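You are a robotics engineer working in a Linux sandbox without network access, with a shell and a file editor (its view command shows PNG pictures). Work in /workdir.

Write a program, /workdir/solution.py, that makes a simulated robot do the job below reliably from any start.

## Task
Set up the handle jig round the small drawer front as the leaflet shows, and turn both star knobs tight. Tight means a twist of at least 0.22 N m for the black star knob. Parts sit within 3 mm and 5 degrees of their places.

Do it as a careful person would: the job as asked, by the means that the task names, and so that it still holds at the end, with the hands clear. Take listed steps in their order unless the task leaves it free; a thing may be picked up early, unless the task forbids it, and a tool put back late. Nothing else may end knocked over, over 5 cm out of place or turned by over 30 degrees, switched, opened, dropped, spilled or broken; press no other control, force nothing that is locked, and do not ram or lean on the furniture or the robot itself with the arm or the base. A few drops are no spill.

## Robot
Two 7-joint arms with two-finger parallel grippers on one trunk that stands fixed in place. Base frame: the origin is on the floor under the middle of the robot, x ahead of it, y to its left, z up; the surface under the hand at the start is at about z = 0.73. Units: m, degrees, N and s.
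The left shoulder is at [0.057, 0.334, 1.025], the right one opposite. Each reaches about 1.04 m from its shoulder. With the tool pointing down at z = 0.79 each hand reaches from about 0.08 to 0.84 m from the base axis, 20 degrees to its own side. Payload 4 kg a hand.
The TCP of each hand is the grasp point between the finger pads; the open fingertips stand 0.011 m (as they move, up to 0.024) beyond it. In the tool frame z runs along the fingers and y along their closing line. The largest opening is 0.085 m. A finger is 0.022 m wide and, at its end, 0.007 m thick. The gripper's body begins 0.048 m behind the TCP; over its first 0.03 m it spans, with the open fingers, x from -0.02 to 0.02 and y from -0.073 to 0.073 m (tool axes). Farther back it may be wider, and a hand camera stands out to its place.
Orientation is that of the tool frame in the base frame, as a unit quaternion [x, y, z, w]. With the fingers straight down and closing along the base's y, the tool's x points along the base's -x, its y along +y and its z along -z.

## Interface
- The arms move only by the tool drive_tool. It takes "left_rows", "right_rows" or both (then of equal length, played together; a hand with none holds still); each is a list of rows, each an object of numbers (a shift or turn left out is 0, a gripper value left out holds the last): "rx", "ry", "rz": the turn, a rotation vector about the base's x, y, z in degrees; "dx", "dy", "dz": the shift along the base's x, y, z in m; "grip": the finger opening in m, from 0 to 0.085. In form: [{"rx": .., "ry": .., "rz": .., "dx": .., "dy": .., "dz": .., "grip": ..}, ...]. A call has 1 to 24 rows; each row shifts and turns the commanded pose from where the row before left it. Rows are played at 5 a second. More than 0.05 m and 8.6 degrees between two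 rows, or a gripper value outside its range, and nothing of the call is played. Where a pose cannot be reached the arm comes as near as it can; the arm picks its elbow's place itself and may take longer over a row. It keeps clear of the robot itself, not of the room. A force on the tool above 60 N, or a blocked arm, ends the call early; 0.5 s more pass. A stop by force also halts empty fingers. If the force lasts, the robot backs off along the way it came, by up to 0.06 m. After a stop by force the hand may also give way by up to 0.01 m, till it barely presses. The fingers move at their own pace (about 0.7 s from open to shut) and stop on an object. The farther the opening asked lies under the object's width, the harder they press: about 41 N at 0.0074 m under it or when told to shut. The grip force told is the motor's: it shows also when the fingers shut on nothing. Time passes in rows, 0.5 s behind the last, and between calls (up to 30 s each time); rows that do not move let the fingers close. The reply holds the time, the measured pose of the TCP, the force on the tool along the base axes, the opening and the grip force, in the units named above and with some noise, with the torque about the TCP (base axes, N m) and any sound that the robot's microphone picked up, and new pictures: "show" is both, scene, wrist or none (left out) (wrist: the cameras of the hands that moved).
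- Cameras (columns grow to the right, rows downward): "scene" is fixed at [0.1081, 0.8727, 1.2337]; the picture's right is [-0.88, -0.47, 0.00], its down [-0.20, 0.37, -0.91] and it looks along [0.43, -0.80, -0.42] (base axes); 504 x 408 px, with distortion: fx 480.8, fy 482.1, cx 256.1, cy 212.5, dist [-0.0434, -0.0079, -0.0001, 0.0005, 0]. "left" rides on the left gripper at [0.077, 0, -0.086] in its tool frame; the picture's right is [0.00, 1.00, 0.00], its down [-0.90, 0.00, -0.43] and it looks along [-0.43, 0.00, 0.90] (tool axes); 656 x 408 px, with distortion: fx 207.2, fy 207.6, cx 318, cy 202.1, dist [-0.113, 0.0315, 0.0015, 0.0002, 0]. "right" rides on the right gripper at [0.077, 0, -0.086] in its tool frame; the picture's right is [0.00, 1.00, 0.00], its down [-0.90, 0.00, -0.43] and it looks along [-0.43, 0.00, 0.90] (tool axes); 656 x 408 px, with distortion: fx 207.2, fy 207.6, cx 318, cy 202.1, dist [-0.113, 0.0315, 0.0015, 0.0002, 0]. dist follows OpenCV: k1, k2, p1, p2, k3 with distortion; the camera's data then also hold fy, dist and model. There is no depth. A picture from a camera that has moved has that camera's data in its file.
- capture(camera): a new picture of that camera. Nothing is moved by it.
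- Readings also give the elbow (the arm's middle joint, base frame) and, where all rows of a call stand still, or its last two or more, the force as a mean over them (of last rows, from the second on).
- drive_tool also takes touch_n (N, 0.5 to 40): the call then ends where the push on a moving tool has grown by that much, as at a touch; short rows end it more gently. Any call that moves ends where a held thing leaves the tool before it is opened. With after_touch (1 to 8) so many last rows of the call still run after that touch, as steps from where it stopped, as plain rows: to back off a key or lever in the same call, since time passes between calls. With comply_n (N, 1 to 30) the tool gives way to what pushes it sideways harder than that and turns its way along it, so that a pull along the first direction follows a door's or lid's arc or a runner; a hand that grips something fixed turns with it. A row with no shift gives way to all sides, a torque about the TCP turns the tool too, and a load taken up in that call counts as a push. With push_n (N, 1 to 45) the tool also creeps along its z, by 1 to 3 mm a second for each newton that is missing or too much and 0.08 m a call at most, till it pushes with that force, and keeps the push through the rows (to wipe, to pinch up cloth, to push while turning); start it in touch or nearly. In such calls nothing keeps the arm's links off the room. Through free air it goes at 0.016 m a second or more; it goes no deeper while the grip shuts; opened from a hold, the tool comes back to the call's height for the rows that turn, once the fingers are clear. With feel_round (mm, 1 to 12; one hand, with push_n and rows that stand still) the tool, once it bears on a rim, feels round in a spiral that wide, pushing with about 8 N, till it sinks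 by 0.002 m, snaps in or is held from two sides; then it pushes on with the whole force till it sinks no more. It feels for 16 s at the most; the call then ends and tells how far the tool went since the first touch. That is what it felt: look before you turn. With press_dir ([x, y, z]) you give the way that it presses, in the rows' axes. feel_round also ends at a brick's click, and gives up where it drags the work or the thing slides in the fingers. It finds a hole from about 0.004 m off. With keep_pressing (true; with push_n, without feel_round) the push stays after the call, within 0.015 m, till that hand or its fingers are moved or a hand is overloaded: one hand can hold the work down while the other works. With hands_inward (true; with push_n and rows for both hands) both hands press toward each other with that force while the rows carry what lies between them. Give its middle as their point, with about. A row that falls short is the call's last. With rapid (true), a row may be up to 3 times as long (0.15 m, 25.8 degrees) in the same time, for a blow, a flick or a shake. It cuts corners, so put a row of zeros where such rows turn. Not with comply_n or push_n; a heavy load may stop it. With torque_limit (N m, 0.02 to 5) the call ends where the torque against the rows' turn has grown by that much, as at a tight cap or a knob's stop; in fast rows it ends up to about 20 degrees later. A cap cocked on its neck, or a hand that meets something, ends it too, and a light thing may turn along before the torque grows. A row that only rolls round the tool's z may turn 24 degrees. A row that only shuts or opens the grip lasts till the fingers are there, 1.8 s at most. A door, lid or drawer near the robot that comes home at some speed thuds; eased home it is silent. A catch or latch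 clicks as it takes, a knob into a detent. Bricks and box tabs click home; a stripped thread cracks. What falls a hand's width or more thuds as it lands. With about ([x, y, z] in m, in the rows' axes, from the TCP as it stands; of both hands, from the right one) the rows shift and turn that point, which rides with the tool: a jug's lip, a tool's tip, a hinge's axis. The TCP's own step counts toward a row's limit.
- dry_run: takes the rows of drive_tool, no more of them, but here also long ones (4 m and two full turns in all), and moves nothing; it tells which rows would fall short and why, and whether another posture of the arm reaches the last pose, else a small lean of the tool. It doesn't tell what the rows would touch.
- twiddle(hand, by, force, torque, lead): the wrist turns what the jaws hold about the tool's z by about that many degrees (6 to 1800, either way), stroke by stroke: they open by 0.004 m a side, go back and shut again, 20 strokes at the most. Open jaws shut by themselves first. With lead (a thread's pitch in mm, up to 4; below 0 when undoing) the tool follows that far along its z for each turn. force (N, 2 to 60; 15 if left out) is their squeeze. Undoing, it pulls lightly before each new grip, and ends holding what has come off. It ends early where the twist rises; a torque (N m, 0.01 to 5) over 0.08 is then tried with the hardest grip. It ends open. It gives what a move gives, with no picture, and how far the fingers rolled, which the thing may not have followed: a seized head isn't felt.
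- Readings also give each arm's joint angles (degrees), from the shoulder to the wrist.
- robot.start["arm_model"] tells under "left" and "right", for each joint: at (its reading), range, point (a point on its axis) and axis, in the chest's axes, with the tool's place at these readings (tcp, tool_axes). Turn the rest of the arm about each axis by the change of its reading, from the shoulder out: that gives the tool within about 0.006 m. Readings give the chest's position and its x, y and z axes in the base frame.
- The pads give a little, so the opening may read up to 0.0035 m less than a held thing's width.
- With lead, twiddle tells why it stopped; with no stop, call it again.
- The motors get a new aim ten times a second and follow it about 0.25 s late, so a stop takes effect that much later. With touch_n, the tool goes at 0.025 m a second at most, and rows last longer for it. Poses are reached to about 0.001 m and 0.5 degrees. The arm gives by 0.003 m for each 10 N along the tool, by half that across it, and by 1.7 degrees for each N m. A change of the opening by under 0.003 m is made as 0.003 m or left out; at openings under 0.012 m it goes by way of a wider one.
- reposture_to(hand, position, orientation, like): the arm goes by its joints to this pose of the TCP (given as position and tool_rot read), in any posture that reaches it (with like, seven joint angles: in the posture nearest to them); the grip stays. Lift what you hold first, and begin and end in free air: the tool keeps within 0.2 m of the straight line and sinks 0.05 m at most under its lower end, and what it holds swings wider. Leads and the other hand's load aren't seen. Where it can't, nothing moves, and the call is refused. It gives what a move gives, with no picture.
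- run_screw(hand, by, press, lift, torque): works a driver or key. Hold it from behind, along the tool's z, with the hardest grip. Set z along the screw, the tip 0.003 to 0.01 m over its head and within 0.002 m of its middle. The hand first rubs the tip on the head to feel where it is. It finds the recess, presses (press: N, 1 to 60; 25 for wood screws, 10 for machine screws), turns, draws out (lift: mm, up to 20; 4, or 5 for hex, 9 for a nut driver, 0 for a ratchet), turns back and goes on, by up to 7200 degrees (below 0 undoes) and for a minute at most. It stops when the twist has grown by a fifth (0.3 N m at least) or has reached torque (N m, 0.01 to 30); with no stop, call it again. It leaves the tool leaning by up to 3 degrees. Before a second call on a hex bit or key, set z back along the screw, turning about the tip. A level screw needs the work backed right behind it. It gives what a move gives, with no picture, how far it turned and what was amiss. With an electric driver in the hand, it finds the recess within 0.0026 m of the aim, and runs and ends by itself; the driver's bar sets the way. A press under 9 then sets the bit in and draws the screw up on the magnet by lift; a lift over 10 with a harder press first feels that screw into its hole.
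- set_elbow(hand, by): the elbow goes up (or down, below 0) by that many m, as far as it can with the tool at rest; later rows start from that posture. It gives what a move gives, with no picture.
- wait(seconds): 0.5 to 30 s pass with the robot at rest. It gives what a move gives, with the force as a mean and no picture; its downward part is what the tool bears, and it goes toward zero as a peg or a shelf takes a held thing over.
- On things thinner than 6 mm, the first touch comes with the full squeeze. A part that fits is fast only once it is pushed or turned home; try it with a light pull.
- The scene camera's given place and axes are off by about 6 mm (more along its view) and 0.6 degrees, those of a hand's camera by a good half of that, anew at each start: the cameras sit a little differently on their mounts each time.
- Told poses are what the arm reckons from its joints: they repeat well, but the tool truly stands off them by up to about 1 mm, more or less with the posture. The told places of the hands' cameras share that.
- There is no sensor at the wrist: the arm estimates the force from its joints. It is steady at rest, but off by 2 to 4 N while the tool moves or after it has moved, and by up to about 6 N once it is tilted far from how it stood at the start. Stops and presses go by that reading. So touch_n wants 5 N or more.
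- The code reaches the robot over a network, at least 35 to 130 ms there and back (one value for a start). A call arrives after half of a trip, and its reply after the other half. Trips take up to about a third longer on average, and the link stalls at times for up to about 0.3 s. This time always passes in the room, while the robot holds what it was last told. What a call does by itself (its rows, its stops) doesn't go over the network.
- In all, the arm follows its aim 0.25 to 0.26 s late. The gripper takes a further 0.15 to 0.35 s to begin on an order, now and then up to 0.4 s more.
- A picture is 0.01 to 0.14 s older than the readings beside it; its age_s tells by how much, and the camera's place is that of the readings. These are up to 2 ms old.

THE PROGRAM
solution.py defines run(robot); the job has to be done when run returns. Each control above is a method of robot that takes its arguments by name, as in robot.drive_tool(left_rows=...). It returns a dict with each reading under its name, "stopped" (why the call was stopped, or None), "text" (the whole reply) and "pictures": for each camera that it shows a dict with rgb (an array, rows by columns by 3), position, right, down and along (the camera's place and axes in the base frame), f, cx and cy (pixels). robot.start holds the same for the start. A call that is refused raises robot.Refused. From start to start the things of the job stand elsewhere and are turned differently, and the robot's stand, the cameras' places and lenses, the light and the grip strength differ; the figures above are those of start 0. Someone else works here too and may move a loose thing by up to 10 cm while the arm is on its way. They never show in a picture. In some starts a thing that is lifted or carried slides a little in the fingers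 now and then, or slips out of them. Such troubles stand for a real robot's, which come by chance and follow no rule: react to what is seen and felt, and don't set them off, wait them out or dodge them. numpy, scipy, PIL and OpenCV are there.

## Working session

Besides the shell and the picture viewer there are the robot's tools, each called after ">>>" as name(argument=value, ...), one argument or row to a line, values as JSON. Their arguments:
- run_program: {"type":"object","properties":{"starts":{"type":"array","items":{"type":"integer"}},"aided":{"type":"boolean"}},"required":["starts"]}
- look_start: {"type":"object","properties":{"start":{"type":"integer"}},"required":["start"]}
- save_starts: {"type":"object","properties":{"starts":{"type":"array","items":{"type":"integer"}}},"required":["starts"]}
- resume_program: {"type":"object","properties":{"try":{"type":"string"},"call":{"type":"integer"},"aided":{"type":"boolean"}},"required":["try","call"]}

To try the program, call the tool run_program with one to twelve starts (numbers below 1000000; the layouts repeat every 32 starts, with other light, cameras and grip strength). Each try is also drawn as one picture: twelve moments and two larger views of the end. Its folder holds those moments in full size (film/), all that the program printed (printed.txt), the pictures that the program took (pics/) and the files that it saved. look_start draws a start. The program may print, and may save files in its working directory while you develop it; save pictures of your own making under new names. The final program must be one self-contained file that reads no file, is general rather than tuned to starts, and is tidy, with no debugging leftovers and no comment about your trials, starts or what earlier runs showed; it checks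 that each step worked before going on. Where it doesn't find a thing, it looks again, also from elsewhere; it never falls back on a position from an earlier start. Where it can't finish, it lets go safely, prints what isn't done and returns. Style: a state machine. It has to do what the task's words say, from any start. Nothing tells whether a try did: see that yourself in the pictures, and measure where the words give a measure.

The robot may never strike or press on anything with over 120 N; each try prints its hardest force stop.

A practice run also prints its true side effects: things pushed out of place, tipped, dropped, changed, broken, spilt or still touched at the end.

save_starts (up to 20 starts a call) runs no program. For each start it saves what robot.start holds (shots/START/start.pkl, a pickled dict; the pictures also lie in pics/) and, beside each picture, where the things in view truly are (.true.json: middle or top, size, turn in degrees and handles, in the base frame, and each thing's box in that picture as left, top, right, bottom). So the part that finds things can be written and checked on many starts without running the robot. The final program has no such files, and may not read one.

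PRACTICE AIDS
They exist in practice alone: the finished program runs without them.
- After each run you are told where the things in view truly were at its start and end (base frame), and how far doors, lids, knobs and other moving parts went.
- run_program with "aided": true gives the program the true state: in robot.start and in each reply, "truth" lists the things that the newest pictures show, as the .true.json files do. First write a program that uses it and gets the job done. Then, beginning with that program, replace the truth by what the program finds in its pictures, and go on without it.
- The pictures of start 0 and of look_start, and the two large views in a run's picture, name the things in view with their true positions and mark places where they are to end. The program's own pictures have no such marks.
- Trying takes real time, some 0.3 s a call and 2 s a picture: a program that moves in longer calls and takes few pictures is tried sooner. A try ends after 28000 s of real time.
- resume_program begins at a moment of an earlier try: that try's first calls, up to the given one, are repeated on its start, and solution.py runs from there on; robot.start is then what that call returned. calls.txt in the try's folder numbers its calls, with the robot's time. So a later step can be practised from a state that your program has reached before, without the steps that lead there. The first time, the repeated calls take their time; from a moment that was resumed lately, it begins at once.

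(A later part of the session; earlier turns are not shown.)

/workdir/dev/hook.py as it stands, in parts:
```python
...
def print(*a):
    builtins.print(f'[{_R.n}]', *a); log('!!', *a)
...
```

```bash
cd /workdir && cat runs/040_start65/printed.txt | head -80; grep -n -B3 -A8 "feel_round" runs/029_start*/log.txt | cut -c1-260 | head -150
```

```text
[0.5883, 0.1796, 0.782] [5.9, -2.6, 5.6] None | ["right joints allow a turn about the tool's z of: [250.0, -140.0]", 'the right tool went since the first touch: [-0.0017, -0.0018, -0.0003]']
[0.5884, 0.1795, 0.7819] [-0.2, -0.5, -2.2] None | ["right joints allow a turn about the tool's z of: [250.0, -130.0]"]
[0.5846, 0.1805, 0.7787] [2.1, -1.3, 2.4] None | ["right joints allow a turn about the tool's z of: [250.0, -140.0]"]
[0.5845, 0.1805, 0.7791] [3.1, 0.2, -0.7] None | ["right joints allow a turn about the tool's z of: [250.0, -140.0]"]
[0.5843, 0.1797, 0.7974] [4.8, -0.4, -2.9] None | ["right joints allow a turn about the tool's z of: [250.0, -130.0]"]
runs/029_start64/log.txt-385-== insert @260 586s
runs/029_start64/log.txt-386-  261 t495 l 1  [590.2 -39.2 806.3] [ 7.3  0.8 94.5] F[-1.9 -0.4  0.1] g20.0 E[ 361  106 1216]  
runs/029_start64/log.txt-387-  262 t497 l 14 {'touch_n': 7.0} [590.3 -37.7 796.5] [ 7.3  0.8 94.5] F[-0.6  1.1  0.4] g20.0 E[ 363  105 1212] stopped in row 8 (left hand): the force on the tool changed by as much as was asked; the commanded pose now lies on the
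runs/029_start64/log.txt:388:  263 t506 l 2 {'push_n': 12, 'feel_round': 5, 'press_dir': [0, 0, -1]} [588.7 -37.2 781.7] [ 6.4 -1.7 94.6] F[0.4 0.9 0.9] g19.6 E[ 357  107 1221] stopped in row 2 (left hand): it sank and bears again, or is held from two sides; t
runs/029_start64/log.txt-389-== release @263 596s
runs/029_start64/log.txt-390-  264 t508 l 2  [588.7 -37.2 781.7] [ 6.3 -1.6 94.6] F[0.  0.5 1.2] g26.8 E[ 357  107 1221]  
runs/029_start64/log.txt-391-  265 t509 l 4  [588.3 -36.5 826. ] [ 6.3 -1.6 94.6] F[-0.7  0.1  0.4] g26.8 E[ 349  113 1241]  
runs/029_start64/log.txt-392-  266 t510 l 1 {'show': 'wrist'} [588.8 -36.9 826.5] [ 6.3 -1.6 94.6] F[-0.4  0.5  1.5] g26.8 E[ 349  113 1241]  
runs/029_start64/log.txt-393-   > plan_route 5 z827
runs/029_start64/log.txt-394-  267 t511 l 2  [539.7 -40.4 852.1] [ 6.3 -1.8 94.6] F[-0.2 -0.6  0.2] g26.8 E[ 315  119 1284]  
runs/029_start64/log.txt-395-  268 t512 l 1 {'show': 'wrist'} [539.5 -40.8 851.4] [ 6.2 -1.5 94.6] F[-0.3 -0.9  0.3] g26.8 E[ 316  118 1283]  
runs/029_start64/log.txt-396-   > measure brass dog 0.71 off [-0.4 -0.5 -0.3] [-1.2 -0.4 -0.8]
--
runs/029_start64/log.txt-642-== insert @389 785s
runs/029_start64/log.txt-643-  390 t731 l 1  [590.9  -5.9 827.9] [ 0.2  0.3 70. ] F[-0.5  0.5 -0.9] g20.8 E[ 362  165 1266]  
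runs/029_start64/log.txt-644-  391 t733 l 11 {'touch_n': 7.0} [591.6  -4.6 819. ] [ 0.2  0.1 70. ] F[-0.9 -0.1 -0.7] g20.8 E[ 363  163 1264] stopped in row 8 (left hand): the force on the tool changed by as much as was asked; the commanded pose now lies on the
runs/029_start64/log.txt:645:  392 t742 l 2 {'push_n': 12, 'feel_round': 5, 'press_dir': [0, 0, -1]} [588.   -4.  810.4] [-0.6 -2.  70.5] F[-0.9  1.   0.3] g20.8 E[ 358  165 1272] stopped in row 2 (left hand): it sank and bears again, or is held from two sides
runs/029_start64/log.txt-646-== release @392 800s
runs/029_start64/log.txt-647-  393 t744 l 2  [588.   -4.  810.3] [-0.6 -2.  70.5] F[-1.2  0.4 -0.3] g27.6 E[ 358  165 1272]  
runs/029_start64/log.txt-648-  394 t745 l 4  [588.1  -3.8 855. ] [-0.6 -2.  70.4] F[ 0.  -0.1 -0.1] g27.6 E[ 347  173 1290]  
runs/029_start64/log.txt-649-  395 t746 l 1 {'show': 'wrist'} [588.2  -3.6 854.7] [-0.6 -2.  70.5] F[ 0.  -0.4 -0.1] g27.6 E[ 347  173 1288]  
runs/029_start64/log.txt-650-   > plan_route 5 z855
runs/029_start64/log.txt-651-  396 t747 l 2  [540.9  13.3 879.4] [-0.6 -2.1 70.5] F[-0.7  0.6 -0.5] g27.6 E[ 311  191 1333]  
runs/029_start64/log.txt-652-  397 t748 l 1 {'show': 'wrist'} [541.   13.2 879.4] [-0.6 -2.  70.5] F[-0.3  0.3 -0.6] g27.6 E[ 312  191 1332]  
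runs/029_start64/log.txt-653-   > measure silver bush 0.83 off [-1.8 -1.   0.3] [-0.1 -0.5  0. ]
--
runs/029_start65/log.txt-399-== insert @232 556s
runs/029_start65/log.txt-400-  233 t410 r 1  [590.4 181.4 832.3] [ 14.9   0.1 -90.2] F[ 0.2  0.  -1.3] g32.0 E[ 362 -100 1207]  
runs/029_start65/log.txt-401-  234 t412 r 24 {'touch_n': 7.0} [590.1 181.5 823.8] [ 14.9   0.1 -90.2] F[-0.8  0.5 -0.6] g32.0 E[ 363  -98 1202] stopped in row 7 (right hand): the force on the tool changed by as much as was asked; the commanded pose now lies on
runs/029_start65/log.txt:402:  235 t432 r 2 {'push_n': 12, 'feel_round': 5, 'press_dir': [0, 0, -1]} [588.3 179.9 781.6] [ 15.8  -0.2 -90.3] F[ 7.7 -1.7  4.8] g32.0 E[ 369 -102 1194]  
runs/029_start65/log.txt-403-== release @235 581s
runs/029_start65/log.txt-404-  236 t434 r 2  [588.4 179.8 781.6] [ 15.9  -0.2 -90.4] F[-0.9 -0.5 -2.6] g39.6 E[ 371 -101 1194]  
runs/029_start65/log.txt-405-  237 t435 r 4  [583.7 180.6 818.9] [ 15.5   0.4 -90.2] F[ 5.6 -1.6 -2.1] g40.9 E[ 363 -104 1209]  
runs/029_start65/log.txt-406-  238 t436 r 1 {'show': 'wrist'} [583.7 180.7 819.2] [ 15.5   0.4 -90.2] F[ 5.5 -1.7 -1.7] g40.9 E[ 363 -104 1209]  
runs/029_start65/log.txt-407-   > plan_route 5 z830
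runs/029_start65/log.txt-408-  239 t437 r 3  [528.6 183.1 844.2] [ 15.6   0.6 -90. ] F[-0.4 -0.1 -0.5] g39.6 E[ 331 -111 1259]  
runs/029_start65/log.txt-409-  240 t438 r 1 {'show': 'wrist'} [528.9 183.4 844.2] [ 15.6   0.8 -89.9] F[-0.8  0.1 -0.2] g39.6 E[ 331 -111 1259]  
runs/029_start65/log.txt-410-   > measure spacer block 0.22 off [-0.2 -1.4  0.9] [-0.3 -0.  -4. ]
--
runs/029_start66/log.txt-478-== insert @272 664s
runs/029_start66/log.txt-479-  273 t485 l 1  [590.3  -3.3 827.6] [ -5.5  -4.6 129.2] F[2.6 1.1 0.6] g20.7 E[ 314  127 1292]  
runs/029_start66/log.txt-480-  274 t487 l 11 {'touch_n': 7.0} [589.9  -3.3 818.7] [ -5.5  -4.6 129.2] F[2.6 0.3 0.8] g20.7 E[ 315  126 1290] stopped in row 9 (left hand): the force on the tool changed by as much as was asked; the commanded pose now lies on the
runs/029_start66/log.txt:481:  275 t497 l 2 {'push_n': 12, 'feel_round': 5, 'press_dir': [0, 0, -1]} [586.8  -2.4 809.8] [ -6.3  -6.2 130.7] F[2.7 0.2 1.5] g20.0 E[ 314  128 1294] stopped in row 2 (left hand): it sank and bears again, or is held from two sides
runs/029_start66/log.txt-482-== release @275 681s
runs/029_start66/log.txt-483-  276 t498 l 2  [586.7  -2.6 809.8] [ -6.3  -6.2 130.7] F[2.8 0.  0.4] g27.1 E[ 314  128 1294]  
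runs/029_start66/log.txt-484-  277 t499 l 4  [586.1  -2.6 854.8] [ -6.4  -6.3 130.7] F[ 0.7  0.6 -1.7] g27.1 E[ 299  138 1313]  
runs/029_start66/log.txt-485-  278 t500 l 1 {'show': 'wrist'} [586.2  -2.5 854.6] [ -6.4  -6.3 130.7] F[ 0.8  0.3 -1.7] g27.1 E[ 299  138 1313]  
runs/029_start66/log.txt-486-   > plan_route 5 z855
runs/029_start66/log.txt-487-  279 t501 l 2  [624.   29.  879.5] [ -6.4  -6.2 130.7] F[0.5 0.9 0. ] g27.1 E[ 319  160 1310]  
runs/029_start66/log.txt-488-  280 t502 l 1 {'show': 'wrist'} [624.1  29.5 879.2] [ -6.3  -6.2 130.7] F[0.5 1.  0.1] g27.1 E[ 318  159 1310]  
runs/029_start66/log.txt-489-   > measure silver bush 0.82 off [-1.2 -0.8 -0.4] [ 0.2  0.4 -0. ]
--
runs/029_start67/log.txt-988-== insert @679 1279s
runs/029_start67/log.txt-989-  680 t1267 l 1  [589.6 -67.2 832.5] [ 0.   0.2 89.8] F[ 1.1  0.  -0.3] g32.0 E[ 353  116 1237]  
runs/029_start67/log.txt-990-  681 t1269 l 24 {'touch_n': 7.0} [590.4 -66.6 824.9] [ 0.   0.2 89.9] F[0.4 0.3 1.4] g32.0 E[ 355  116 1234] stopped in row 7 (left hand): the force on the tool changed by as much as was asked; the commanded pose now lies on the r
runs/029_start67/log.txt:991:  682 t1273 l 2 {'push_n': 12, 'feel_round': 5, 'press_dir': [0, 0, -1]} [589.9 -66.5 782.4] [ 0.3 -0.  89.8] F[ 0.1 -0.1  1. ] g32.0 E[ 362  110 1217] stopped in row 2 (left hand): it sank and bears again, or is held from two side
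runs/029_start67/log.txt-992-== release @682 1284s
runs/029_start67/log.txt-993-  683 t1274 l 2  [589.8 -66.5 782.3] [ 0.3 -0.  89.8] F[ 0.3 -0.4  0.6] g38.9 E[ 362  110 1217]  
runs/029_start67/log.txt-994-  684 t1275 l 4  [590.5 -66.6 827.4] [ 0.3 -0.2 89.8] F[ 1.3  0.  -2.8] g38.9 E[ 355  115 1235]  
runs/029_start67/log.txt-995-  685 t1276 l 1 {'show': 'wrist'} [590.4 -66.6 826.9] [ 0.3 -0.  89.8] F[ 1.2  0.  -2.7] g38.9 E[ 355  115 1235]  
runs/029_start67/log.txt-996-   > plan_route 5 z827
runs/029_start67/log.txt-997-  686 t1277 l 2  [540.7 -66.8 852.1] [ 0.3 -0.2 89.8] F[ 0.  -0.6 -1.6] g38.9 E[ 320  123 1282]  
runs/029_start67/log.txt-998-  687 t1278 l 1 {'show': 'wrist'} [541.2 -66.6 851.7] [ 0.3 -0.  89.8] F[ 0.1 -0.5 -1.5] g38.9 E[ 321  123 1281]  
runs/029_start67/log.txt-999-   > measure spacer block 0.53 off [ 0.7 -0.6 -0.7] [-0.1  0.2 -0.2]
--
runs/029_start67/log.txt-1171-== insert @770 1402s
runs/029_start67/log.txt-1172-  771 t1418 l 1  [590.1  -6.5 828.4] [  0.4  -0.  133.1] F[ 0.6 -0.4 -0.8] g20.7 E[ 333  121 1267]  
runs/029_start67/log.txt-1173-  772 t1420 l 11 {'touch_n': 7.0} [590.2  -5.7 819.6] [  0.4  -0.  133.1] F[0.  0.9 0.9] g20.7 E[ 335  120 1262] stopped in row 8 (left hand): the force on the tool changed by as much as was asked; the commanded pose now lies on t
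runs/029_start67/log.txt:1174:  773 t1422 l 2 {'push_n': 12, 'feel_round': 5, 'press_dir': [0, 0, -1]} [590.6  -5.4 809.9] [ -0.2   0.2 132.9] F[-0.2 -0.3 -0.8] g20.5 E[ 340  122 1259] stopped in row 2 (left hand): it sank and bears again, or is held from two 
runs/029_start67/log.txt-1175-== release @773 1408s
runs/029_start67/log.txt-1176-  774 t1424 l 2  [590.7  -5.4 809.9] [ -0.2   0.2 132.9] F[ 0.3 -0.1 -1. ] g27.6 E[ 340  122 1259]  
runs/029_start67/log.txt-1177-  775 t1425 l 4  [590.4  -5.5 855.1] [ -0.2   0.2 132.9] F[ 0.7 -0.6 -1.2] g27.6 E[ 330  129 1278]  
runs/029_start67/log.txt-1178-  776 t1426 l 1 {'show': 'wrist'} [590.5  -5.7 854.8] [ -0.2   0.2 132.9] F[ 0.4 -0.4 -0.9] g27.6 E[ 330  129 1277]  
runs/029_start67/log.txt-1179-   > plan_route 5 z855
runs/029_start67/log.txt-1180-  777 t1427 l 2  [553.6 -39.2 879.9] [ -0.   -0.1 132.9] F[ 1.3  0.2 -0.5] g27.6 E[ 302  116 1296]  
runs/029_start67/log.txt-1181-  778 t1427 l 1 {'show': 'wrist'} [553.6 -39.5 879.4] [ -0.2   0.2 132.9] F[ 1.6 -0.4 -0.3] g27.6 E[ 303  117 1295]  
runs/029_start67/log.txt-1182-   > measure silver bush 0.81 off [ 1.1 -1.7  0.2] [0.8 0.5 0. ]
--
runs/029_start68/log.txt-449-== insert @261 608s
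runs/029_start68/log.txt-450-  262 t479 l 1  [590.5  12.3 825.1] [-14.8   0.   89.8] F[-0.6 -1.4 -0.4] g40.1 E[ 365  228 1295]  
runs/029_start68/log.txt-451-  263 t480 l 17 {'touch_n': 7.0} [590.1  11.9 820. ] [-15.   -0.1  89.8] F[-1.2 -0.1  2. ] g40.1 E[ 367  229 1294] stopped in row 7 (left hand): the force on the tool changed by as much as was asked; the commanded pose now lies on 
runs/029_start68/log.txt:452:  264 t487 l 2 {'push_n': 12, 'feel_round': 5, 'press_dir': [0, 0, -1]} [589.7  14.1 796.2] [-13.8  -0.   90.3] F[-0.9 -0.8  2.4] g40.1 E[ 375  223 1283] stopped in row 2 (left hand): it sank and bears again, or is held from two si
runs/029_start68/log.txt-453-== release @264 618s
runs/029_start68/log.txt-454-  265 t488 l 2  [589.7  14.1 796.2] [-13.8  -0.   90.3] F[-0.3 -0.4  1.2] g47.5 E[ 375  223 1283]  
runs/029_start68/log.txt-455-  266 t489 l 4  [590.1  13.8 841.4] [-13.8  -0.   90.3] F[-1.9 -0.6  0.6] g47.5 E[ 359  227 1303]  
runs/029_start68/log.txt-456-  267 t490 l 1 {'show': 'wrist'} [590.2  13.7 841.2] [-13.8  -0.   90.3] F[-1.8 -0.9  0.3] g47.5 E[ 359  227 1303]  
runs/029_start68/log.txt-457-   > plan_route 5 z841
runs/029_start68/log.txt-458-  268 t491 l 2  [640.6  14.3 866.1] [-13.7   0.   90.3] F[-0.9 -1.7  1.2] g47.5 E[ 381  226 1277]  
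runs/029_start68/log.txt-459-  269 t492 l 1 {'show': 'wrist'} [640.3  14.  866. ] [-13.8  -0.   90.3] F[-0.8 -1.4  1.4] g47.5 E[ 380  226 1277]  
runs/029_start68/log.txt-460-   > measure guide bar 0.72 off [-0.2  1.2 -0.5] [-0.5 -0.2  0.4]
--
runs/029_start68/log.txt-520-== insert @296 665s
runs/029_start68/log.txt-521-  297 t537 l 1  [588.1   3.  829.3] [-0.  -0.2 73.2] F[-0.3 -2.2  1.3] g20.9 E[ 358  169 1275]  
runs/029_start68/log.txt-522-  298 t540 l 11 {'touch_n': 7.0} [588.    3.2 819.7] [-0.  -0.2 73.2] F[ 0.1 -0.9  2.1] g20.9 E[ 360  167 1271] stopped in row 9 (left hand): the force on the tool changed by as much as was asked; the commanded pose now lies on the
runs/029_start68/log.txt:523:  299 t547 l 2 {'push_n': 12, 'feel_round': 5, 'press_dir': [0, 0, -1]} [587.2   4.9 811.2] [-1.1 -1.1 73.7] F[-0.1 -2.3  1.2] g20.9 E[ 359  171 1273] stopped in row 2 (left hand): it sank and bears again, or is held from two sides
runs/029_start68/log.txt-524-== release @299 679s
runs/029_start68/log.txt-525-  300 t549 l 2  [587.2   4.9 811.1] [-1.1 -1.1 73.7] F[-0.5 -2.   0.9] g28.1 E[ 359  171 1273]  
runs/029_start68/log.txt-526-  301 t550 l 4  [586.8   4.7 856.3] [-1.1 -1.1 73.7] F[-0.3 -0.4  1.1] g28.1 E[ 348  180 1292]  
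runs/029_start68/log.txt-527-  302 t551 l 1 {'show': 'wrist'} [586.8   4.8 856.3] [-1.1 -1.1 73.7] F[-0.4 -0.4  1. ] g28.1 E[ 348  179 1292]  
runs/029_start68/log.txt-528-   > plan_route 5 z856
runs/029_start68/log.txt-529-  303 t552 l 2  [538.1  19.4 881. ] [-1.1 -1.2 73.7] F[-0.8 -1.4  0.1] g28.1 E[ 311  197 1334]  
runs/029_start68/log.txt-530-  304 t552 l 1 {'show': 'wrist'} [538.5  19.  881.1] [-1.1 -1.1 73.7] F[-0.7 -1.7  0.4] g28.1 E[ 312  195 1334]  
runs/029_start68/log.txt-531-   > measure black bush 0.65 off [-0.3  0.8 -0.6] [-0.4  0.1 -0.3]
--
runs/029_start68/log.txt-581-== insert @331 737s
runs/029_start68/log.txt-582-  332 t619 l 2  [590.6 -55.8 829.2] [  0.1  -0.2 -89.4] F[-0.8 -1.2  0.4] g19.9 E[ 316   68 1232]  
runs/029_start68/log.txt-583-  333 t621 l 11 {'touch_n': 7.0} [590.5 -54.8 823.6] [  0.2  -0.1 -89.8] F[-1.2 -1.6  0.3] g19.9 E[ 316   68 1230] stopped in row 7 (left hand): the force on the tool changed by as much as was asked; the commanded pose now lies on 
runs/029_start68/log.txt:584:  334 t630 l 2 {'push_n': 12, 'feel_round': 5, 'press_dir': [0, 0, -1]} [587.4 -55.  813.6] [ -1.   -2.4 -90. ] F[ 1.  -0.4  1. ] g19.9 E[ 307   66 1241] stopped in row 2 (left hand): it sank and bears again, or is held from two si
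runs/029_start68/log.txt-585-== release @334 754s
runs/029_start68/log.txt-586-  335 t631 l 2  [587.4 -55.  813.6] [ -1.   -2.4 -90. ] F[ 0.6 -0.5  0.8] g27.1 E[ 307   66 1241]  
runs/029_start68/log.txt-587-  336 t633 l 4  [587.2 -54.8 858.6] [ -1.   -2.4 -90. ] F[ 0.1 -1.3  0.9] g27.1 E[ 300   74 1258]  
runs/029_start68/log.txt-588-  337 t634 l 1 {'show': 'wrist'} [587.2 -55.1 858.2] [ -1.   -2.4 -90. ] F[ 0.  -1.2  0.8] g27.1 E[ 300   74 1258]  
runs/029_start68/log.txt-589-   > plan_route 5 z859
runs/029_start68/log.txt-590-  338 t634 l 2  [537.4 -55.4 883.1] [ -1.1  -2.6 -90. ] F[-0.8 -1.2  0.9] g27.1 E[ 257   78 1299]  
runs/029_start68/log.txt-591-  339 t635 l 1 {'show': 'wrist'} [537.8 -55.7 883.1] [ -1.   -2.4 -90. ] F[-0.8 -0.8  1. ] g27.1 E[ 258   78 1298]  
runs/029_start68/log.txt-592-   > measure silver bush 0.77 off [-1.6  1.   1.4] [-1.1 -0.5 -0. ]
--
runs/029_start68/log.txt-617-== insert @349 778s
runs/029_start68/log.txt-618-  350 t655 l 1  [591.4 133.2 822.5] [  0.2   0.4 -65.9] F[-0.9 -1.3  0.1] g22.8 E[ 322  137 1290]  
runs/029_start68/log.txt-619-  351 t657 l 11 {'touch_n': 7.0} [591.  133.4 817.9] [  0.3   0.2 -65.9] F[-1.6  0.   1.4] g22.8 E[ 323  136 1288] stopped in row 6 (left hand): the force on the tool changed by as much as was asked; the commanded pose now lies on 
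runs/029_start68/log.txt:620:  352 t665 l 2 {'push_n': 12, 'feel_round': 5, 'press_dir': [0, 0, -1]} [589.4 134.  808.5] [ -0.2  -0.5 -66.3] F[-0.3 -1.3  1.6] g22.8 E[ 323  137 1290] stopped in row 2 (left hand): it sank and bears again, or is held from two si
runs/029_start68/log.txt-621-== release @352 811s
runs/029_start68/log.txt-622-  353 t666 l 2  [589.4 134.1 808.4] [ -0.2  -0.5 -66.3] F[-0.5 -1.2  0.6] g31.2 E[ 324  137 1289]  
runs/029_start68/log.txt-623-  354 t668 l 4  [589.7 134.4 853.3] [ -0.3  -0.6 -66.3] F[ 0.2 -1.8  0.6] g31.2 E[ 308  144 1308]  
runs/029_start68/log.txt-624-  355 t668 l 1 {'show': 'wrist'} [589.6 134.7 852.9] [ -0.2  -0.5 -66.3] F[ 0.2 -1.9  0.7] g31.2 E[ 308  144 1308]  
runs/029_start68/log.txt-625-   > plan_route 5 z853
runs/029_start68/log.txt-626-  356 t669 l 2  [635.2 154.4 876.6] [ -0.3  -0.3 -66.3] F[-0.6 -0.6  0.9] g31.2 E[ 338  162 1293]  
runs/029_start68/log.txt-627-  357 t670 l 1 {'show': 'wrist'} [635.5 154.2 877.8] [ -0.3  -0.6 -66.3] F[-0.7 -0.8  0.9] g31.2 E[ 336  162 1293]  
runs/029_start68/log.txt-628-   > measure washer 0.71 off [-0.9  1.4  1.1] [-1.5 -0.4 -0.1]
--
runs/029_start68/log.txt-653-== insert @367 838s
runs/029_start68/log.txt-654-  368 t689 l 2  [ 590.6 -116.5  822.5] [  0.2  -0.  -97.2] F[-0.7 -0.1  1.1] g22.8 E[ 330   49 1186]  
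runs/029_start68/log.txt-655-  369 t691 l 11 {'touch_n': 7.0} [ 590.3 -116.4  817.8] [  0.2  -0.  -97.2] F[-1.1  0.9  1.8] g22.8 E[ 330   50 1185] stopped in row 7 (left hand): the force on the tool changed by as much as was asked; the commanded pose now lies 
runs/029_start68/log.txt:656:  370 t708 l 2 {'push_n': 12, 'feel_round': 5, 'press_dir': [0, 0, -1]} [ 589.2 -116.1  808.3] [  0.2  -0.3 -98.1] F[-0.8  0.4  9.6] g22.8 E[ 328   48 1185]  
runs/029_start68/log.txt-657-== release @370 922s
runs/029_start68/log.txt-658-  371 t710 l 2  [ 589.2 -116.1  808.4] [  0.2  -0.3 -98.1] F[-0.4 -1.3  1.5] g30.7 E[ 328   48 1185]  
runs/029_start68/log.txt-659-  372 t712 l 4  [ 588.1 -115.2  846. ] [  0.5  -0.3 -98.2] F[-0.3 -0.6 -0.4] g31.2 E[ 327   54 1197]  
runs/029_start68/log.txt-660-  373 t713 l 1 {'show': 'wrist'} [ 587.8 -115.3  845.6] [  0.6  -0.1 -98.2] F[-0.3 -0.6 -0.3] g30.7 E[ 327   54 1197]  
runs/029_start68/log.txt-661-   > plan_route 5 z846
runs/029_start68/log.txt-662-  374 t714 l 2  [ 537.8 -108.   869.9] [  0.5  -0.3 -98.1] F[-0.6  0.2  0.2] g30.7 E[ 280   55 1255]  
runs/029_start68/log.txt-663-  375 t714 l 1 {'show': 'wrist'} [ 538.1 -108.3  870.3] [  0.6  -0.2 -98.2] F[-0.5 -0.1 -0.3] g30.7 E[ 280   55 1255]  
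runs/029_start68/log.txt-664-   > measure washer 0.71 off [-0.5  1.   1.3] [-1.7 -0.5 -0.1]
--
runs/029_start69/log.txt-504-== insert @292 655s
runs/029_start69/log.txt-505-  293 t538 l 1  [590.3  58.7 828.1] [ 0.2 -0.1 90.2] F[-0.4  0.6  2.3] g40.5 E[ 343  174 1294]  
runs/029_start69/log.txt-506-  294 t540 l 18 {'touch_n': 7.0} [590.9  58.4 821.9] [ 0.1 -0.1 90.2] F[-0.5 -0.7  3.2] g40.5 E[ 346  173 1291] stopped in row 8 (left hand): the force on the tool changed by as much as was asked; the commanded pose now lies on the
runs/029_start69/log.txt:507:  295 t547 l 2 {'push_n': 12, 'feel_round': 5, 'press_dir': [0, 0, -1]} [590.5  61.3 797. ] [-0.2 -0.5 90.1] F[-0.1 -1.   3.4] g40.0 E[ 353  174 1282] stopped in row 2 (left hand): it sank and bears again, or is held from two sides
runs/029_start69/log.txt-508-== release @295 663s
runs/029_start69/log.txt-509-  296 t548 l 2  [590.5  61.3 797. ] [-0.2 -0.5 90.1] F[ 0.4 -1.   2.8] g47.5 E[ 353  174 1282]  
runs/029_start69/log.txt-510-  297 t549 l 4  [590.2  61.1 842.2] [-0.2 -0.5 90.1] F[0.  0.4 1.2] g47.5 E[ 338  182 1303]  
```

```bash
cd /workdir && cat > solution.py <<'EOF'
def run(robot):
    def show(r, tag):
        print(tag, r['t'], r['right_position'], r['right_contact_force'], r['stopped'], '|', [l for l in r['text'].split('\n') if 'tool' in l and 'rot' not in l and 'allow' not in l])
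    show(robot.drive_tool(right_rows=[{}]*2, push_n=12, press_dir=[0,0,-1]), 'push')
    show(robot.drive_tool(right_rows=[{'grip':0.039}]*2), 'open')
    show(robot.drive_tool(right_rows=[{'dz':0.0005}]), 'tiny')
    show(robot.drive_tool(right_rows=[{'dz':0.01}]*3), 'rise')
EOF
grep -c . runs/029_start65/calls.txt; sed -n 233,237p runs/029_start65/calls.txt | cut -c1-200
```

```text
528
233 409.9 s drive_tool
234 412.0 s drive_tool
235 431.7 s drive_tool
236 433.5 s drive_tool
237 434.9 s drive_tool
```

>>> resume_program(
  try="029_start65",
  call=234,
  aided=true,
)

```text
start 65: the program ran to its end; ended at 416 s after 4 calls; force stops 0; side effects: none; picture: runs/041_start65/film.png
truly, at the start (base frame, m): brass dog middle [0.429, 0.306, 0.747], turned 155.0 degrees; brass dog middle [0.432, 0.108, 0.747], turned 30.0 degrees; brass dog middle [0.391, 0.378, 0.747], turned -42.0 degrees; brass dog middle [0.443, 0.171, 0.747], turned 6.0 degrees; silver drill bush middle [0.474, 0.398, 0.741], turned -49.0 degrees; silver drill bush middle [0.617, 0.259, 0.741], turned 6.0 degrees; black drill bush middle [0.512, 0.253, 0.741], turned -110.0 degrees; small drawer front middle [0.389, -0.257, 0.739], turned 178.0 degrees; dowelled fence middle [0.472, -0.047, 0.746], turned 89.0 degrees; red guide bar middle [0.725, 0.06, 0.746], turned -90.0 degrees; spacer block middle [0.454, -0.17, 0.739], turned 132.0 degrees; thick washer middle [0.735, 0.355, 0.766], turned -90.0 degrees; spacer block middle [0.722, -0.188, 0.739], turned -118.0 degrees; thick washer middle [0.735, 0.295, 0.766], turned -90.0 degrees; black star knob middle [0.798, -0.178, 0.74], turned 110.0 degrees; black star knob middle [0.721, -0.338, 0.74], turned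 -160.0 degrees
truly, at the end (base frame, m): brass dog middle [0.629, 0.115, 0.753], turned 39.0 degrees; brass dog middle [0.59, 0.156, 0.753], turned 33.0 degrees; silver drill bush middle [0.474, 0.398, 0.741], turned -49.0 degrees; silver drill bush middle [0.617, 0.259, 0.741], turned 6.0 degrees; black drill bush middle [0.512, 0.253, 0.741], turned -110.0 degrees; small drawer front middle [0.589, 0.06, 0.763], turned -90.0 degrees; dowelled fence middle [0.551, 0.06, 0.756], turned 90.0 degrees; red guide bar middle [0.725, 0.06, 0.746], turned -90.0 degrees; spacer block middle [0.589, 0.185, 0.763], turned 86.0 degrees; thick washer middle [0.735, 0.355, 0.766], turned -90.0 degrees; spacer block middle [0.59, -0.064, 0.763], turned -90.0 degrees; thick washer middle [0.735, 0.295, 0.766], turned -90.0 degrees; black star knob middle [0.798, -0.178, 0.74], turned 110.0 degrees; black star knob middle [0.721, -0.338, 0.74], turned -160.0 degrees; brass knob middle [0.61, 0.485, 0.753], turned 90.0 degrees; brass knob middle [0.56, 0.485, 0.753], turned 90.0 degrees
push 412.9 [0.5899, 0.1814, 0.8142] [0.3, -1.1, -0.2] None | []
open 414.3 [0.5899, 0.1814, 0.8142] [0.3, -1.1, 0.0] None | []
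tiny 415.0 [0.5899, 0.1814, 0.8142] [0.4, -1.0, 0.1] None | []
rise 416.2 [0.5898, 0.1814, 0.8444] [-0.5, -0.9, -0.9] None | []
```

```bash
cd /workdir && sed -i 's/right_rows=\[{}\]\*2, push_n/right_rows=[{}]*16, push_n/' solution.py && cat solution.py
```

```text
def run(robot):
    def show(r, tag):
        print(tag, r['t'], r['right_position'], r['right_contact_force'], r['stopped'], '|', [l for l in r['text'].split('\n') if 'tool' in l and 'rot' not in l and 'allow' not in l])
    show(robot.drive_tool(right_rows=[{}]*16, push_n=12, press_dir=[0,0,-1]), 'push')
    show(robot.drive_tool(right_rows=[{'grip':0.039}]*2), 'open')
    show(robot.drive_tool(right_rows=[{'dz':0.0005}]), 'tiny')
    show(robot.drive_tool(right_rows=[{'dz':0.01}]*3), 'rise')
```

>>> resume_program(
  try="029_start65",
  call=234,
  aided=true,
)

```text
start 65: the program ran to its end; ended at 419 s after 4 calls; force stops 0; side effects: none; picture: runs/042_start65/film.png
truly, at the start (base frame, m): brass dog middle [0.429, 0.306, 0.747], turned 155.0 degrees; brass dog middle [0.432, 0.108, 0.747], turned 30.0 degrees; brass dog middle [0.391, 0.378, 0.747], turned -42.0 degrees; brass dog middle [0.443, 0.171, 0.747], turned 6.0 degrees; silver drill bush middle [0.474, 0.398, 0.741], turned -49.0 degrees; silver drill bush middle [0.617, 0.259, 0.741], turned 6.0 degrees; black drill bush middle [0.512, 0.253, 0.741], turned -110.0 degrees; small drawer front middle [0.389, -0.257, 0.739], turned 178.0 degrees; dowelled fence middle [0.472, -0.047, 0.746], turned 89.0 degrees; red guide bar middle [0.725, 0.06, 0.746], turned -90.0 degrees; spacer block middle [0.454, -0.17, 0.739], turned 132.0 degrees; thick washer middle [0.735, 0.355, 0.766], turned -90.0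 degrees; spacer block middle [0.722, -0.188, 0.739], turned -118.0 degrees; thick washer middle [0.735, 0.295, 0.766], turned -90.0 degrees; black star knob middle [0.798, -0.178, 0.74], turned 110.0 degrees; black star knob middle [0.721, -0.338, 0.74], turned -160.0 degrees
truly, at the end (base frame, m): brass dog middle [0.629, 0.115, 0.753], turned 39.0 degrees; brass dog middle [0.59, -0.036, 0.753], turned -84.0 degrees; brass dog middle [0.59, 0.156, 0.753], turned 33.0 degrees; silver drill bush middle [0.474, 0.398, 0.741], turned -49.0 degrees; silver drill bush middle [0.617, 0.259, 0.741], turned 6.0 degrees; black drill bush middle [0.512, 0.253, 0.741], turned -110.0 degrees; small drawer front middle [0.589, 0.06, 0.763], turned -90.0 degrees; dowelled fence middle [0.551, 0.06, 0.756], turned 90.0 degrees; red guide bar middle [0.725, 0.06, 0.746], turned -90.0 degrees; spacer block middle [0.591, 0.186, 0.763], turned 90.0 degrees; thick washer middle [0.735, 0.355, 0.766], turned -90.0 degrees; spacer block middle [0.59, -0.064, 0.763], turned -90.0 degrees; thick washer middle [0.735, 0.295, 0.766], turned -90.0 degrees; black star knob middle [0.798, -0.178, 0.74], turned 110.0 degrees; black star knob middle [0.721, -0.338, 0.74], turned -160.0 degrees; brass knob middle [0.61, 0.485, 0.753], turned 90.0 degrees
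push 415.7 [0.5901, 0.1814, 0.7823] [-3.9, -4.2, 11.5] None | []
open 417.5 [0.59, 0.1814, 0.7824] [1.0, -0.1, -0.4] None | []
tiny 418.2 [0.5909, 0.1816, 0.7787] [0.2, -1.0, 6.8] None | []
rise 419.4 [0.5902, 0.1813, 0.8038] [0.2, 0.1, -1.0] None | []
```

```bash
cd /workdir && sed -i "s/show(robot.drive_tool(right_rows=\[{}\]\*16.*/show(robot.drive_tool(right_rows=[{'dz':-0.002}]*2, touch_n=7), 'sync')/" solution.py && cat solution.py
```

```text
def run(robot):
    def show(r, tag):
        print(tag, r['t'], r['right_position'], r['right_contact_force'], r['stopped'], '|', [l for l in r['text'].split('\n') if 'tool' in l and 'rot' not in l and 'allow' not in l])
    show(robot.drive_tool(right_rows=[{'dz':-0.002}]*2, touch_n=7), 'sync')
    show(robot.drive_tool(right_rows=[{'grip':0.039}]*2), 'open')
    show(robot.drive_tool(right_rows=[{'dz':0.0005}]), 'tiny')
    show(robot.drive_tool(right_rows=[{'dz':0.01}]*3), 'rise')
```

>>> resume_program(
  try="029_start65",
  call=235,
  aided=true,
)

```text
start 65: the program ran to its end; ended at 438 s after 4 calls; force stops 0; side effects: jig spacer1 is still touched; picture: runs/043_start65/film.png
truly, at the start (base frame, m): brass dog middle [0.429, 0.306, 0.747], turned 155.0 degrees; brass dog middle [0.432, 0.108, 0.747], turned 30.0 degrees; brass dog middle [0.391, 0.378, 0.747], turned -42.0 degrees; brass dog middle [0.443, 0.171, 0.747], turned 6.0 degrees; silver drill bush middle [0.474, 0.398, 0.741], turned -49.0 degrees; silver drill bush middle [0.617, 0.259, 0.741], turned 6.0 degrees; black drill bush middle [0.512, 0.253, 0.741], turned -110.0 degrees; small drawer front middle [0.389, -0.257, 0.739], turned 178.0 degrees; dowelled fence middle [0.472, -0.047, 0.746], turned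 89.0 degrees; red guide bar middle [0.725, 0.06, 0.746], turned -90.0 degrees; spacer block middle [0.454, -0.17, 0.739], turned 132.0 degrees; thick washer middle [0.735, 0.355, 0.766], turned -90.0 degrees; spacer block middle [0.722, -0.188, 0.739], turned -118.0 degrees; thick washer middle [0.735, 0.295, 0.766], turned -90.0 degrees; black star knob middle [0.798, -0.178, 0.74], turned 110.0 degrees; black star knob middle [0.721, -0.338, 0.74], turned -160.0 degrees
truly, at the end (base frame, m): brass dog middle [0.629, 0.115, 0.753], turned 39.0 degrees; brass dog middle [0.59, -0.036, 0.753], turned -84.0 degrees; brass dog middle [0.59, 0.156, 0.753], turned 33.0 degrees; silver drill bush middle [0.474, 0.398, 0.741], turned -49.0 degrees; silver drill bush middle [0.617, 0.259, 0.741], turned 6.0 degrees; black drill bush middle [0.512, 0.253, 0.741], turned -110.0 degrees; small drawer front middle [0.589, 0.06, 0.763], turned -90.0 degrees; dowelled fence middle [0.551, 0.06, 0.756], turned 90.0 degrees; red guide bar middle [0.725, 0.06, 0.746], turned -90.0 degrees; spacer block middle [0.589, 0.185, 0.779], turned 89.0 degrees; thick washer middle [0.735, 0.355, 0.766], turned -90.0 degrees; spacer block middle [0.59, -0.064, 0.763], turned -90.0 degrees; thick washer middle [0.735, 0.295, 0.766], turned -90.0 degrees; black star knob middle [0.798, -0.178, 0.74], turned 110.0 degrees; brass knob middle [0.56, 0.485, 0.753], turned 90.0 degrees; brass knob middle [0.61, 0.485, 0.753], turned 90.0 degrees
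sync 432.7 [0.5882, 0.1801, 0.7815] [6.0, -3.8, 9.2] None | []
open 434.5 [0.5883, 0.1799, 0.7814] [-1.1, 0.2, -2.3] None | []
tiny 436.0 [0.5842, 0.1814, 0.7786] [4.7, -2.2, 7.0] None | []
rise 437.8 [0.584, 0.1794, 0.7989] [5.9, -1.1, -4.3] None | []
```

```bash
cd /workdir && sed -i "s/\[{'dz':-0.002}\]\*2/[{'dz':-0.002}]*8/" solution.py && cat solution.py
```

```text
def run(robot):
    def show(r, tag):
        print(tag, r['t'], r['right_position'], r['right_contact_force'], r['stopped'], '|', [l for l in r['text'].split('\n') if 'tool' in l and 'rot' not in l and 'allow' not in l])
    show(robot.drive_tool(right_rows=[{'dz':-0.002}]*8, touch_n=7), 'sync')
    show(robot.drive_tool(right_rows=[{'grip':0.039}]*2), 'open')
    show(robot.drive_tool(right_rows=[{'dz':0.0005}]), 'tiny')
    show(robot.drive_tool(right_rows=[{'dz':0.01}]*3), 'rise')
```

>>> resume_program(
  try="029_start65",
  call=235,
  aided=true,
)

```text
start 65: the program ran to its end; ended at 436 s after 4 calls; force stops 0; side effects: none; picture: runs/044_start65/film.png
truly, at the start (base frame, m): brass dog middle [0.429, 0.306, 0.747], turned 155.0 degrees; brass dog middle [0.432, 0.108, 0.747], turned 30.0 degrees; brass dog middle [0.391, 0.378, 0.747], turned -42.0 degrees; brass dog middle [0.443, 0.171, 0.747], turned 6.0 degrees; silver drill bush middle [0.474, 0.398, 0.741], turned -49.0 degrees; silver drill bush middle [0.617, 0.259, 0.741], turned 6.0 degrees; black drill bush middle [0.512, 0.253, 0.741], turned -110.0 degrees; small drawer front middle [0.389, -0.257, 0.739], turned 178.0 degrees; dowelled fence middle [0.472, -0.047, 0.746], turned 89.0 degrees; red guide bar middle [0.725, 0.06, 0.746], turned -90.0 degrees; spacer block middle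 [0.454, -0.17, 0.739], turned 132.0 degrees; thick washer middle [0.735, 0.355, 0.766], turned -90.0 degrees; spacer block middle [0.722, -0.188, 0.739], turned -118.0 degrees; thick washer middle [0.735, 0.295, 0.766], turned -90.0 degrees; black star knob middle [0.798, -0.178, 0.74], turned 110.0 degrees; black star knob middle [0.721, -0.338, 0.74], turned -160.0 degrees
truly, at the end (base frame, m): brass dog middle [0.629, 0.115, 0.753], turned 39.0 degrees; brass dog middle [0.59, -0.036, 0.753], turned -84.0 degrees; brass dog middle [0.59, 0.156, 0.753], turned 33.0 degrees; silver drill bush middle [0.474, 0.398, 0.741], turned -49.0 degrees; silver drill bush middle [0.617, 0.259, 0.741], turned 6.0 degrees; black drill bush middle [0.512, 0.253, 0.741], turned -110.0 degrees; small drawer front middle [0.589, 0.06, 0.763], turned -90.0 degrees; dowelled fence middle [0.551, 0.06, 0.756], turned 90.0 degrees; red guide bar middle [0.725, 0.06, 0.746], turned -90.0 degrees; spacer block middle [0.589, 0.185, 0.763], turned 90.0 degrees; thick washer middle [0.735, 0.355, 0.766], turned -90.0 degrees; spacer block middle [0.59, -0.064, 0.763], turned -90.0 degrees; thick washer middle [0.735, 0.295, 0.766], turned -90.0 degrees; black star knob middle [0.721, -0.338, 0.74], turned -160.0 degrees; brass knob middle [0.61, 0.485, 0.753], turned 90.0 degrees; brass knob middle [0.56, 0.485, 0.753], turned 90.0 degrees
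sync 433.2 [0.5883, 0.1798, 0.7815] [-0.5, -0.1, -1.9] stopped in row 4 (right hand): the force on the tool changed by as much as was asked; the commanded pose now lies on the row's line, as far along as the tool got | ["stopped in row 4 (right hand): the force on the tool changed by as much as was asked; the commanded pose now lies on the row's line, as far along as the tool got"]
open 434.5 [0.5883, 0.1798, 0.7814] [-0.7, 0.3, -2.5] None | []
tiny 435.3 [0.5883, 0.1798, 0.7815] [-0.8, 0.3, -2.5] None | []
rise 436.5 [0.5884, 0.18, 0.8119] [0.5, 0.5, -1.3] None | []
```

```bash
cd /workdir && grep -n "REFUSED\|!!" runs/029_start67/log.txt | cut -c1-300; awk '/^  2[3-6][0-9] |^== |REFUSED|!!|plan /' runs/029_start67/log.txt | sed -n '/  240 /,/  266 /p' | cut -c1-330
```

```text
214:!! The brass dog was not held as it should be.
407:!! The brass dog was not held as it should be.
413:  REFUSED reposture_to it found no way there; nothing moved
414:!! A move was refused: it found no way there; nothing moved
568:!! The brass dog was not held as it should be.
849:!! The spacer block was not held as it should be.
1395:!! The jig is set up and both knobs are tight.
  240 t417 r 11  [ 379.7 -360.1 1019.7] [  0.2   0.  -89.8] F[1.3 1.8 0.2] g85.1 E[  88 -337 1444]  
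== choose @240 564s
   plan left brass dog cost 0.52 pick [760.9 250.8 775. ] [-7.4 -1.3 99.7] open 20/36 goal [589.3 154.9 753. ] [-93.3   0.1   0.1] slot True drop 0.0
== approach @240 565s
  241 t443 l 2  [ 379.3  359.8 1019.9] [ 0.  -0.2 90. ] F[ 0.3  0.  -0.1] g36.3 E[  87  341 1445]  
  242 t446 l 12  [761.1 250.4 819.7] [-7.2 -0.9 99.7] F[ 1.   0.7 -0.4] g36.3 E[ 449  320 1185]  
  243 t447 l 1 {'show': 'wrist'} [760.4 251.  819.3] [-7.3 -1.  99.7] F[0.8 0.4 0. ] g36.3 E[ 448  321 1187]  
   plan left brass dog cost 0.24 pick [760.  250.8 775.1] [ -7.3  -1.6 102.6] open 20/36 goal [589.3 154.9 753. ] [86.7 -0.1 -0.1] slot True drop 0.0
== grasp @243 577s
  244 t448 l 1  [760.4 251.2 819.6] [ -7.4  -1.9 102.6] F[-0.8 -0.5 -0.2] g36.3 E[ 445  321 1195]  
  245 t451 l 12 {'touch_n': 7.0} [759.6 250.8 774.9] [ -7.5  -1.8 102.6] F[ 0.7 -0.1  0.8] g36.3 E[ 452  323 1176]  
  246 t453 l 2  [760.2 250.8 776.2] [ -7.5  -1.8 102.6] F[0.7 0.  1.6] g19.6 E[ 452  323 1176]  
  247 t454 l 7 {'touch_n': 20} [759.8 250.9 805.5] [ -7.5  -1.8 102.6] F[ 0.6  0.8 -1.6] g19.6 E[ 447  323 1190]  
  248 t455 l 1 {'show': 'wrist'} [759.8 250.9 805.4] [ -7.5  -1.8 102.6] F[ 0.3  0.9 -1.7] g19.6 E[ 447  323 1190]  
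== carry @248 583s
  249 t458 l 9  [589.2 157.  810.8] [-7.5  0.6 86.8] F[ 1.3  0.5 -1.3] g19.6 E[ 363  286 1313]  
== align @249 585s
  250 t458 l 1 {'show': 'wrist'} [589.5 157.4 810.7] [-7.5  0.6 86.8] F[ 0.5  0.5 -1.5] g19.6 E[ 364  286 1313]  
== insert @250 587s
  251 t459 l 1  [589.7 157.3 806.8] [-7.4  0.7 86.8] F[ 0.4 -0.2 -1.2] g19.6 E[ 365  286 1311]  
  252 t463 l 14 {'touch_n': 7.0} [590.3 157.2 782.2] [-7.5  0.6 86.8] F[-0.3  0.4  5. ] g19.6 E[ 375  286 1299]  
== release @252 590s
  253 t464 l 2  [590.3 157.3 782.2] [-7.5  0.6 86.8] F[ 0.3  1.  -0.1] g26.9 E[ 376  284 1298]  
  254 t466 l 4  [589.8 157.8 824.2] [-7.5  0.6 86.8] F[ 1.4  0.  -1.3] g26.9 E[ 358  290 1319]  
  255 t466 l 1 {'show': 'wrist'} [589.8 157.7 824. ] [-7.5  0.6 86.8] F[ 1.3 -0.1 -1.5] g26.9 E[ 358  290 1319]  
  256 t467 l 2  [639.9 155.1 847.7] [-7.4  0.9 86.8] F[ 0.5 -0.5 -0.2] g26.9 E[ 378  287 1296]  
  257 t468 l 1 {'show': 'wrist'} [639.7 154.8 847.9] [-7.5  0.6 86.8] F[ 0.2 -0.1  0.1] g26.9 E[ 377  287 1297]  
== choose @257 597s
   plan left brass dog cost 5.22 pick [554.6 414.5 757.3] [ 11.8 -36.1  18. ] open 20/30 goal [428.   75.  739.8] [180.  83.   0.] slot False drop 0.0
== approach @257 597s
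  258 t474 l 24  [473.1 261.8 840.4] [ 11.6 -36.2  17.8] F[ 1.1 -2.3 -1.7] g26.9 E[ 146   12 1288]  
  259 t477 l 6  [554.2 413.5 801.6] [ 11.7 -36.2  17.9] F[ 1.2 -0.5 -1.4] g26.9 E[ 350   90 1214]  
  260 t478 l 2  [554.2 413.5 801.6] [ 11.7 -36.2  17.9] F[ 1.1 -0.2 -1.1] g29.7 E[ 350   90 1214]  
  261 t479 l 1 {'show': 'wrist'} [554.2 413.6 801.6] [ 11.7 -36.2  17.9] F[ 1.2 -0.3 -1.3] g29.7 E[ 350   90 1214]  
   plan left brass dog cost 5.84 pick [550.9 414.2 756.8] [ 11.7 -36.2  17.9] open 20/26 goal [428.   75.  739.8] [100.  83.   0.] slot False drop 0.1
== grasp @261 605s
  262 t480 l 2  [554.5 413.9 801.7] [ 11.7 -36.2  17.9] F[ 0.9 -1.1 -1. ] g25.5 E[ 349   91 1214]  
  263 t481 l 1  [551.2 414.4 801.7] [ 11.8 -36.2  18. ] F[ 0.6 -1.5 -0.4] g25.5 E[ 349   91 1214]  
  264 t484 l 12 {'touch_n': 7.0} [551.3 414.3 756.9] [ 11.7 -36.2  17.9] F[ 0.1 -0.6 -1.2] g25.5 E[ 374   84 1159]  
  265 t485 l 2  [551.3 414.3 756.9] [ 11.7 -36.2  17.9] F[ 0.1 -0.6 -0.8] g20.0 E[ 374   84 1159]  
  266 t487 l 7 {'touch_n': 20} [550.7 414.3 787.2] [ 11.7 -36.2  17.9] F[ 1.1 -2.4 -2.6] g20.0 E[ 359   87 1195]  
```

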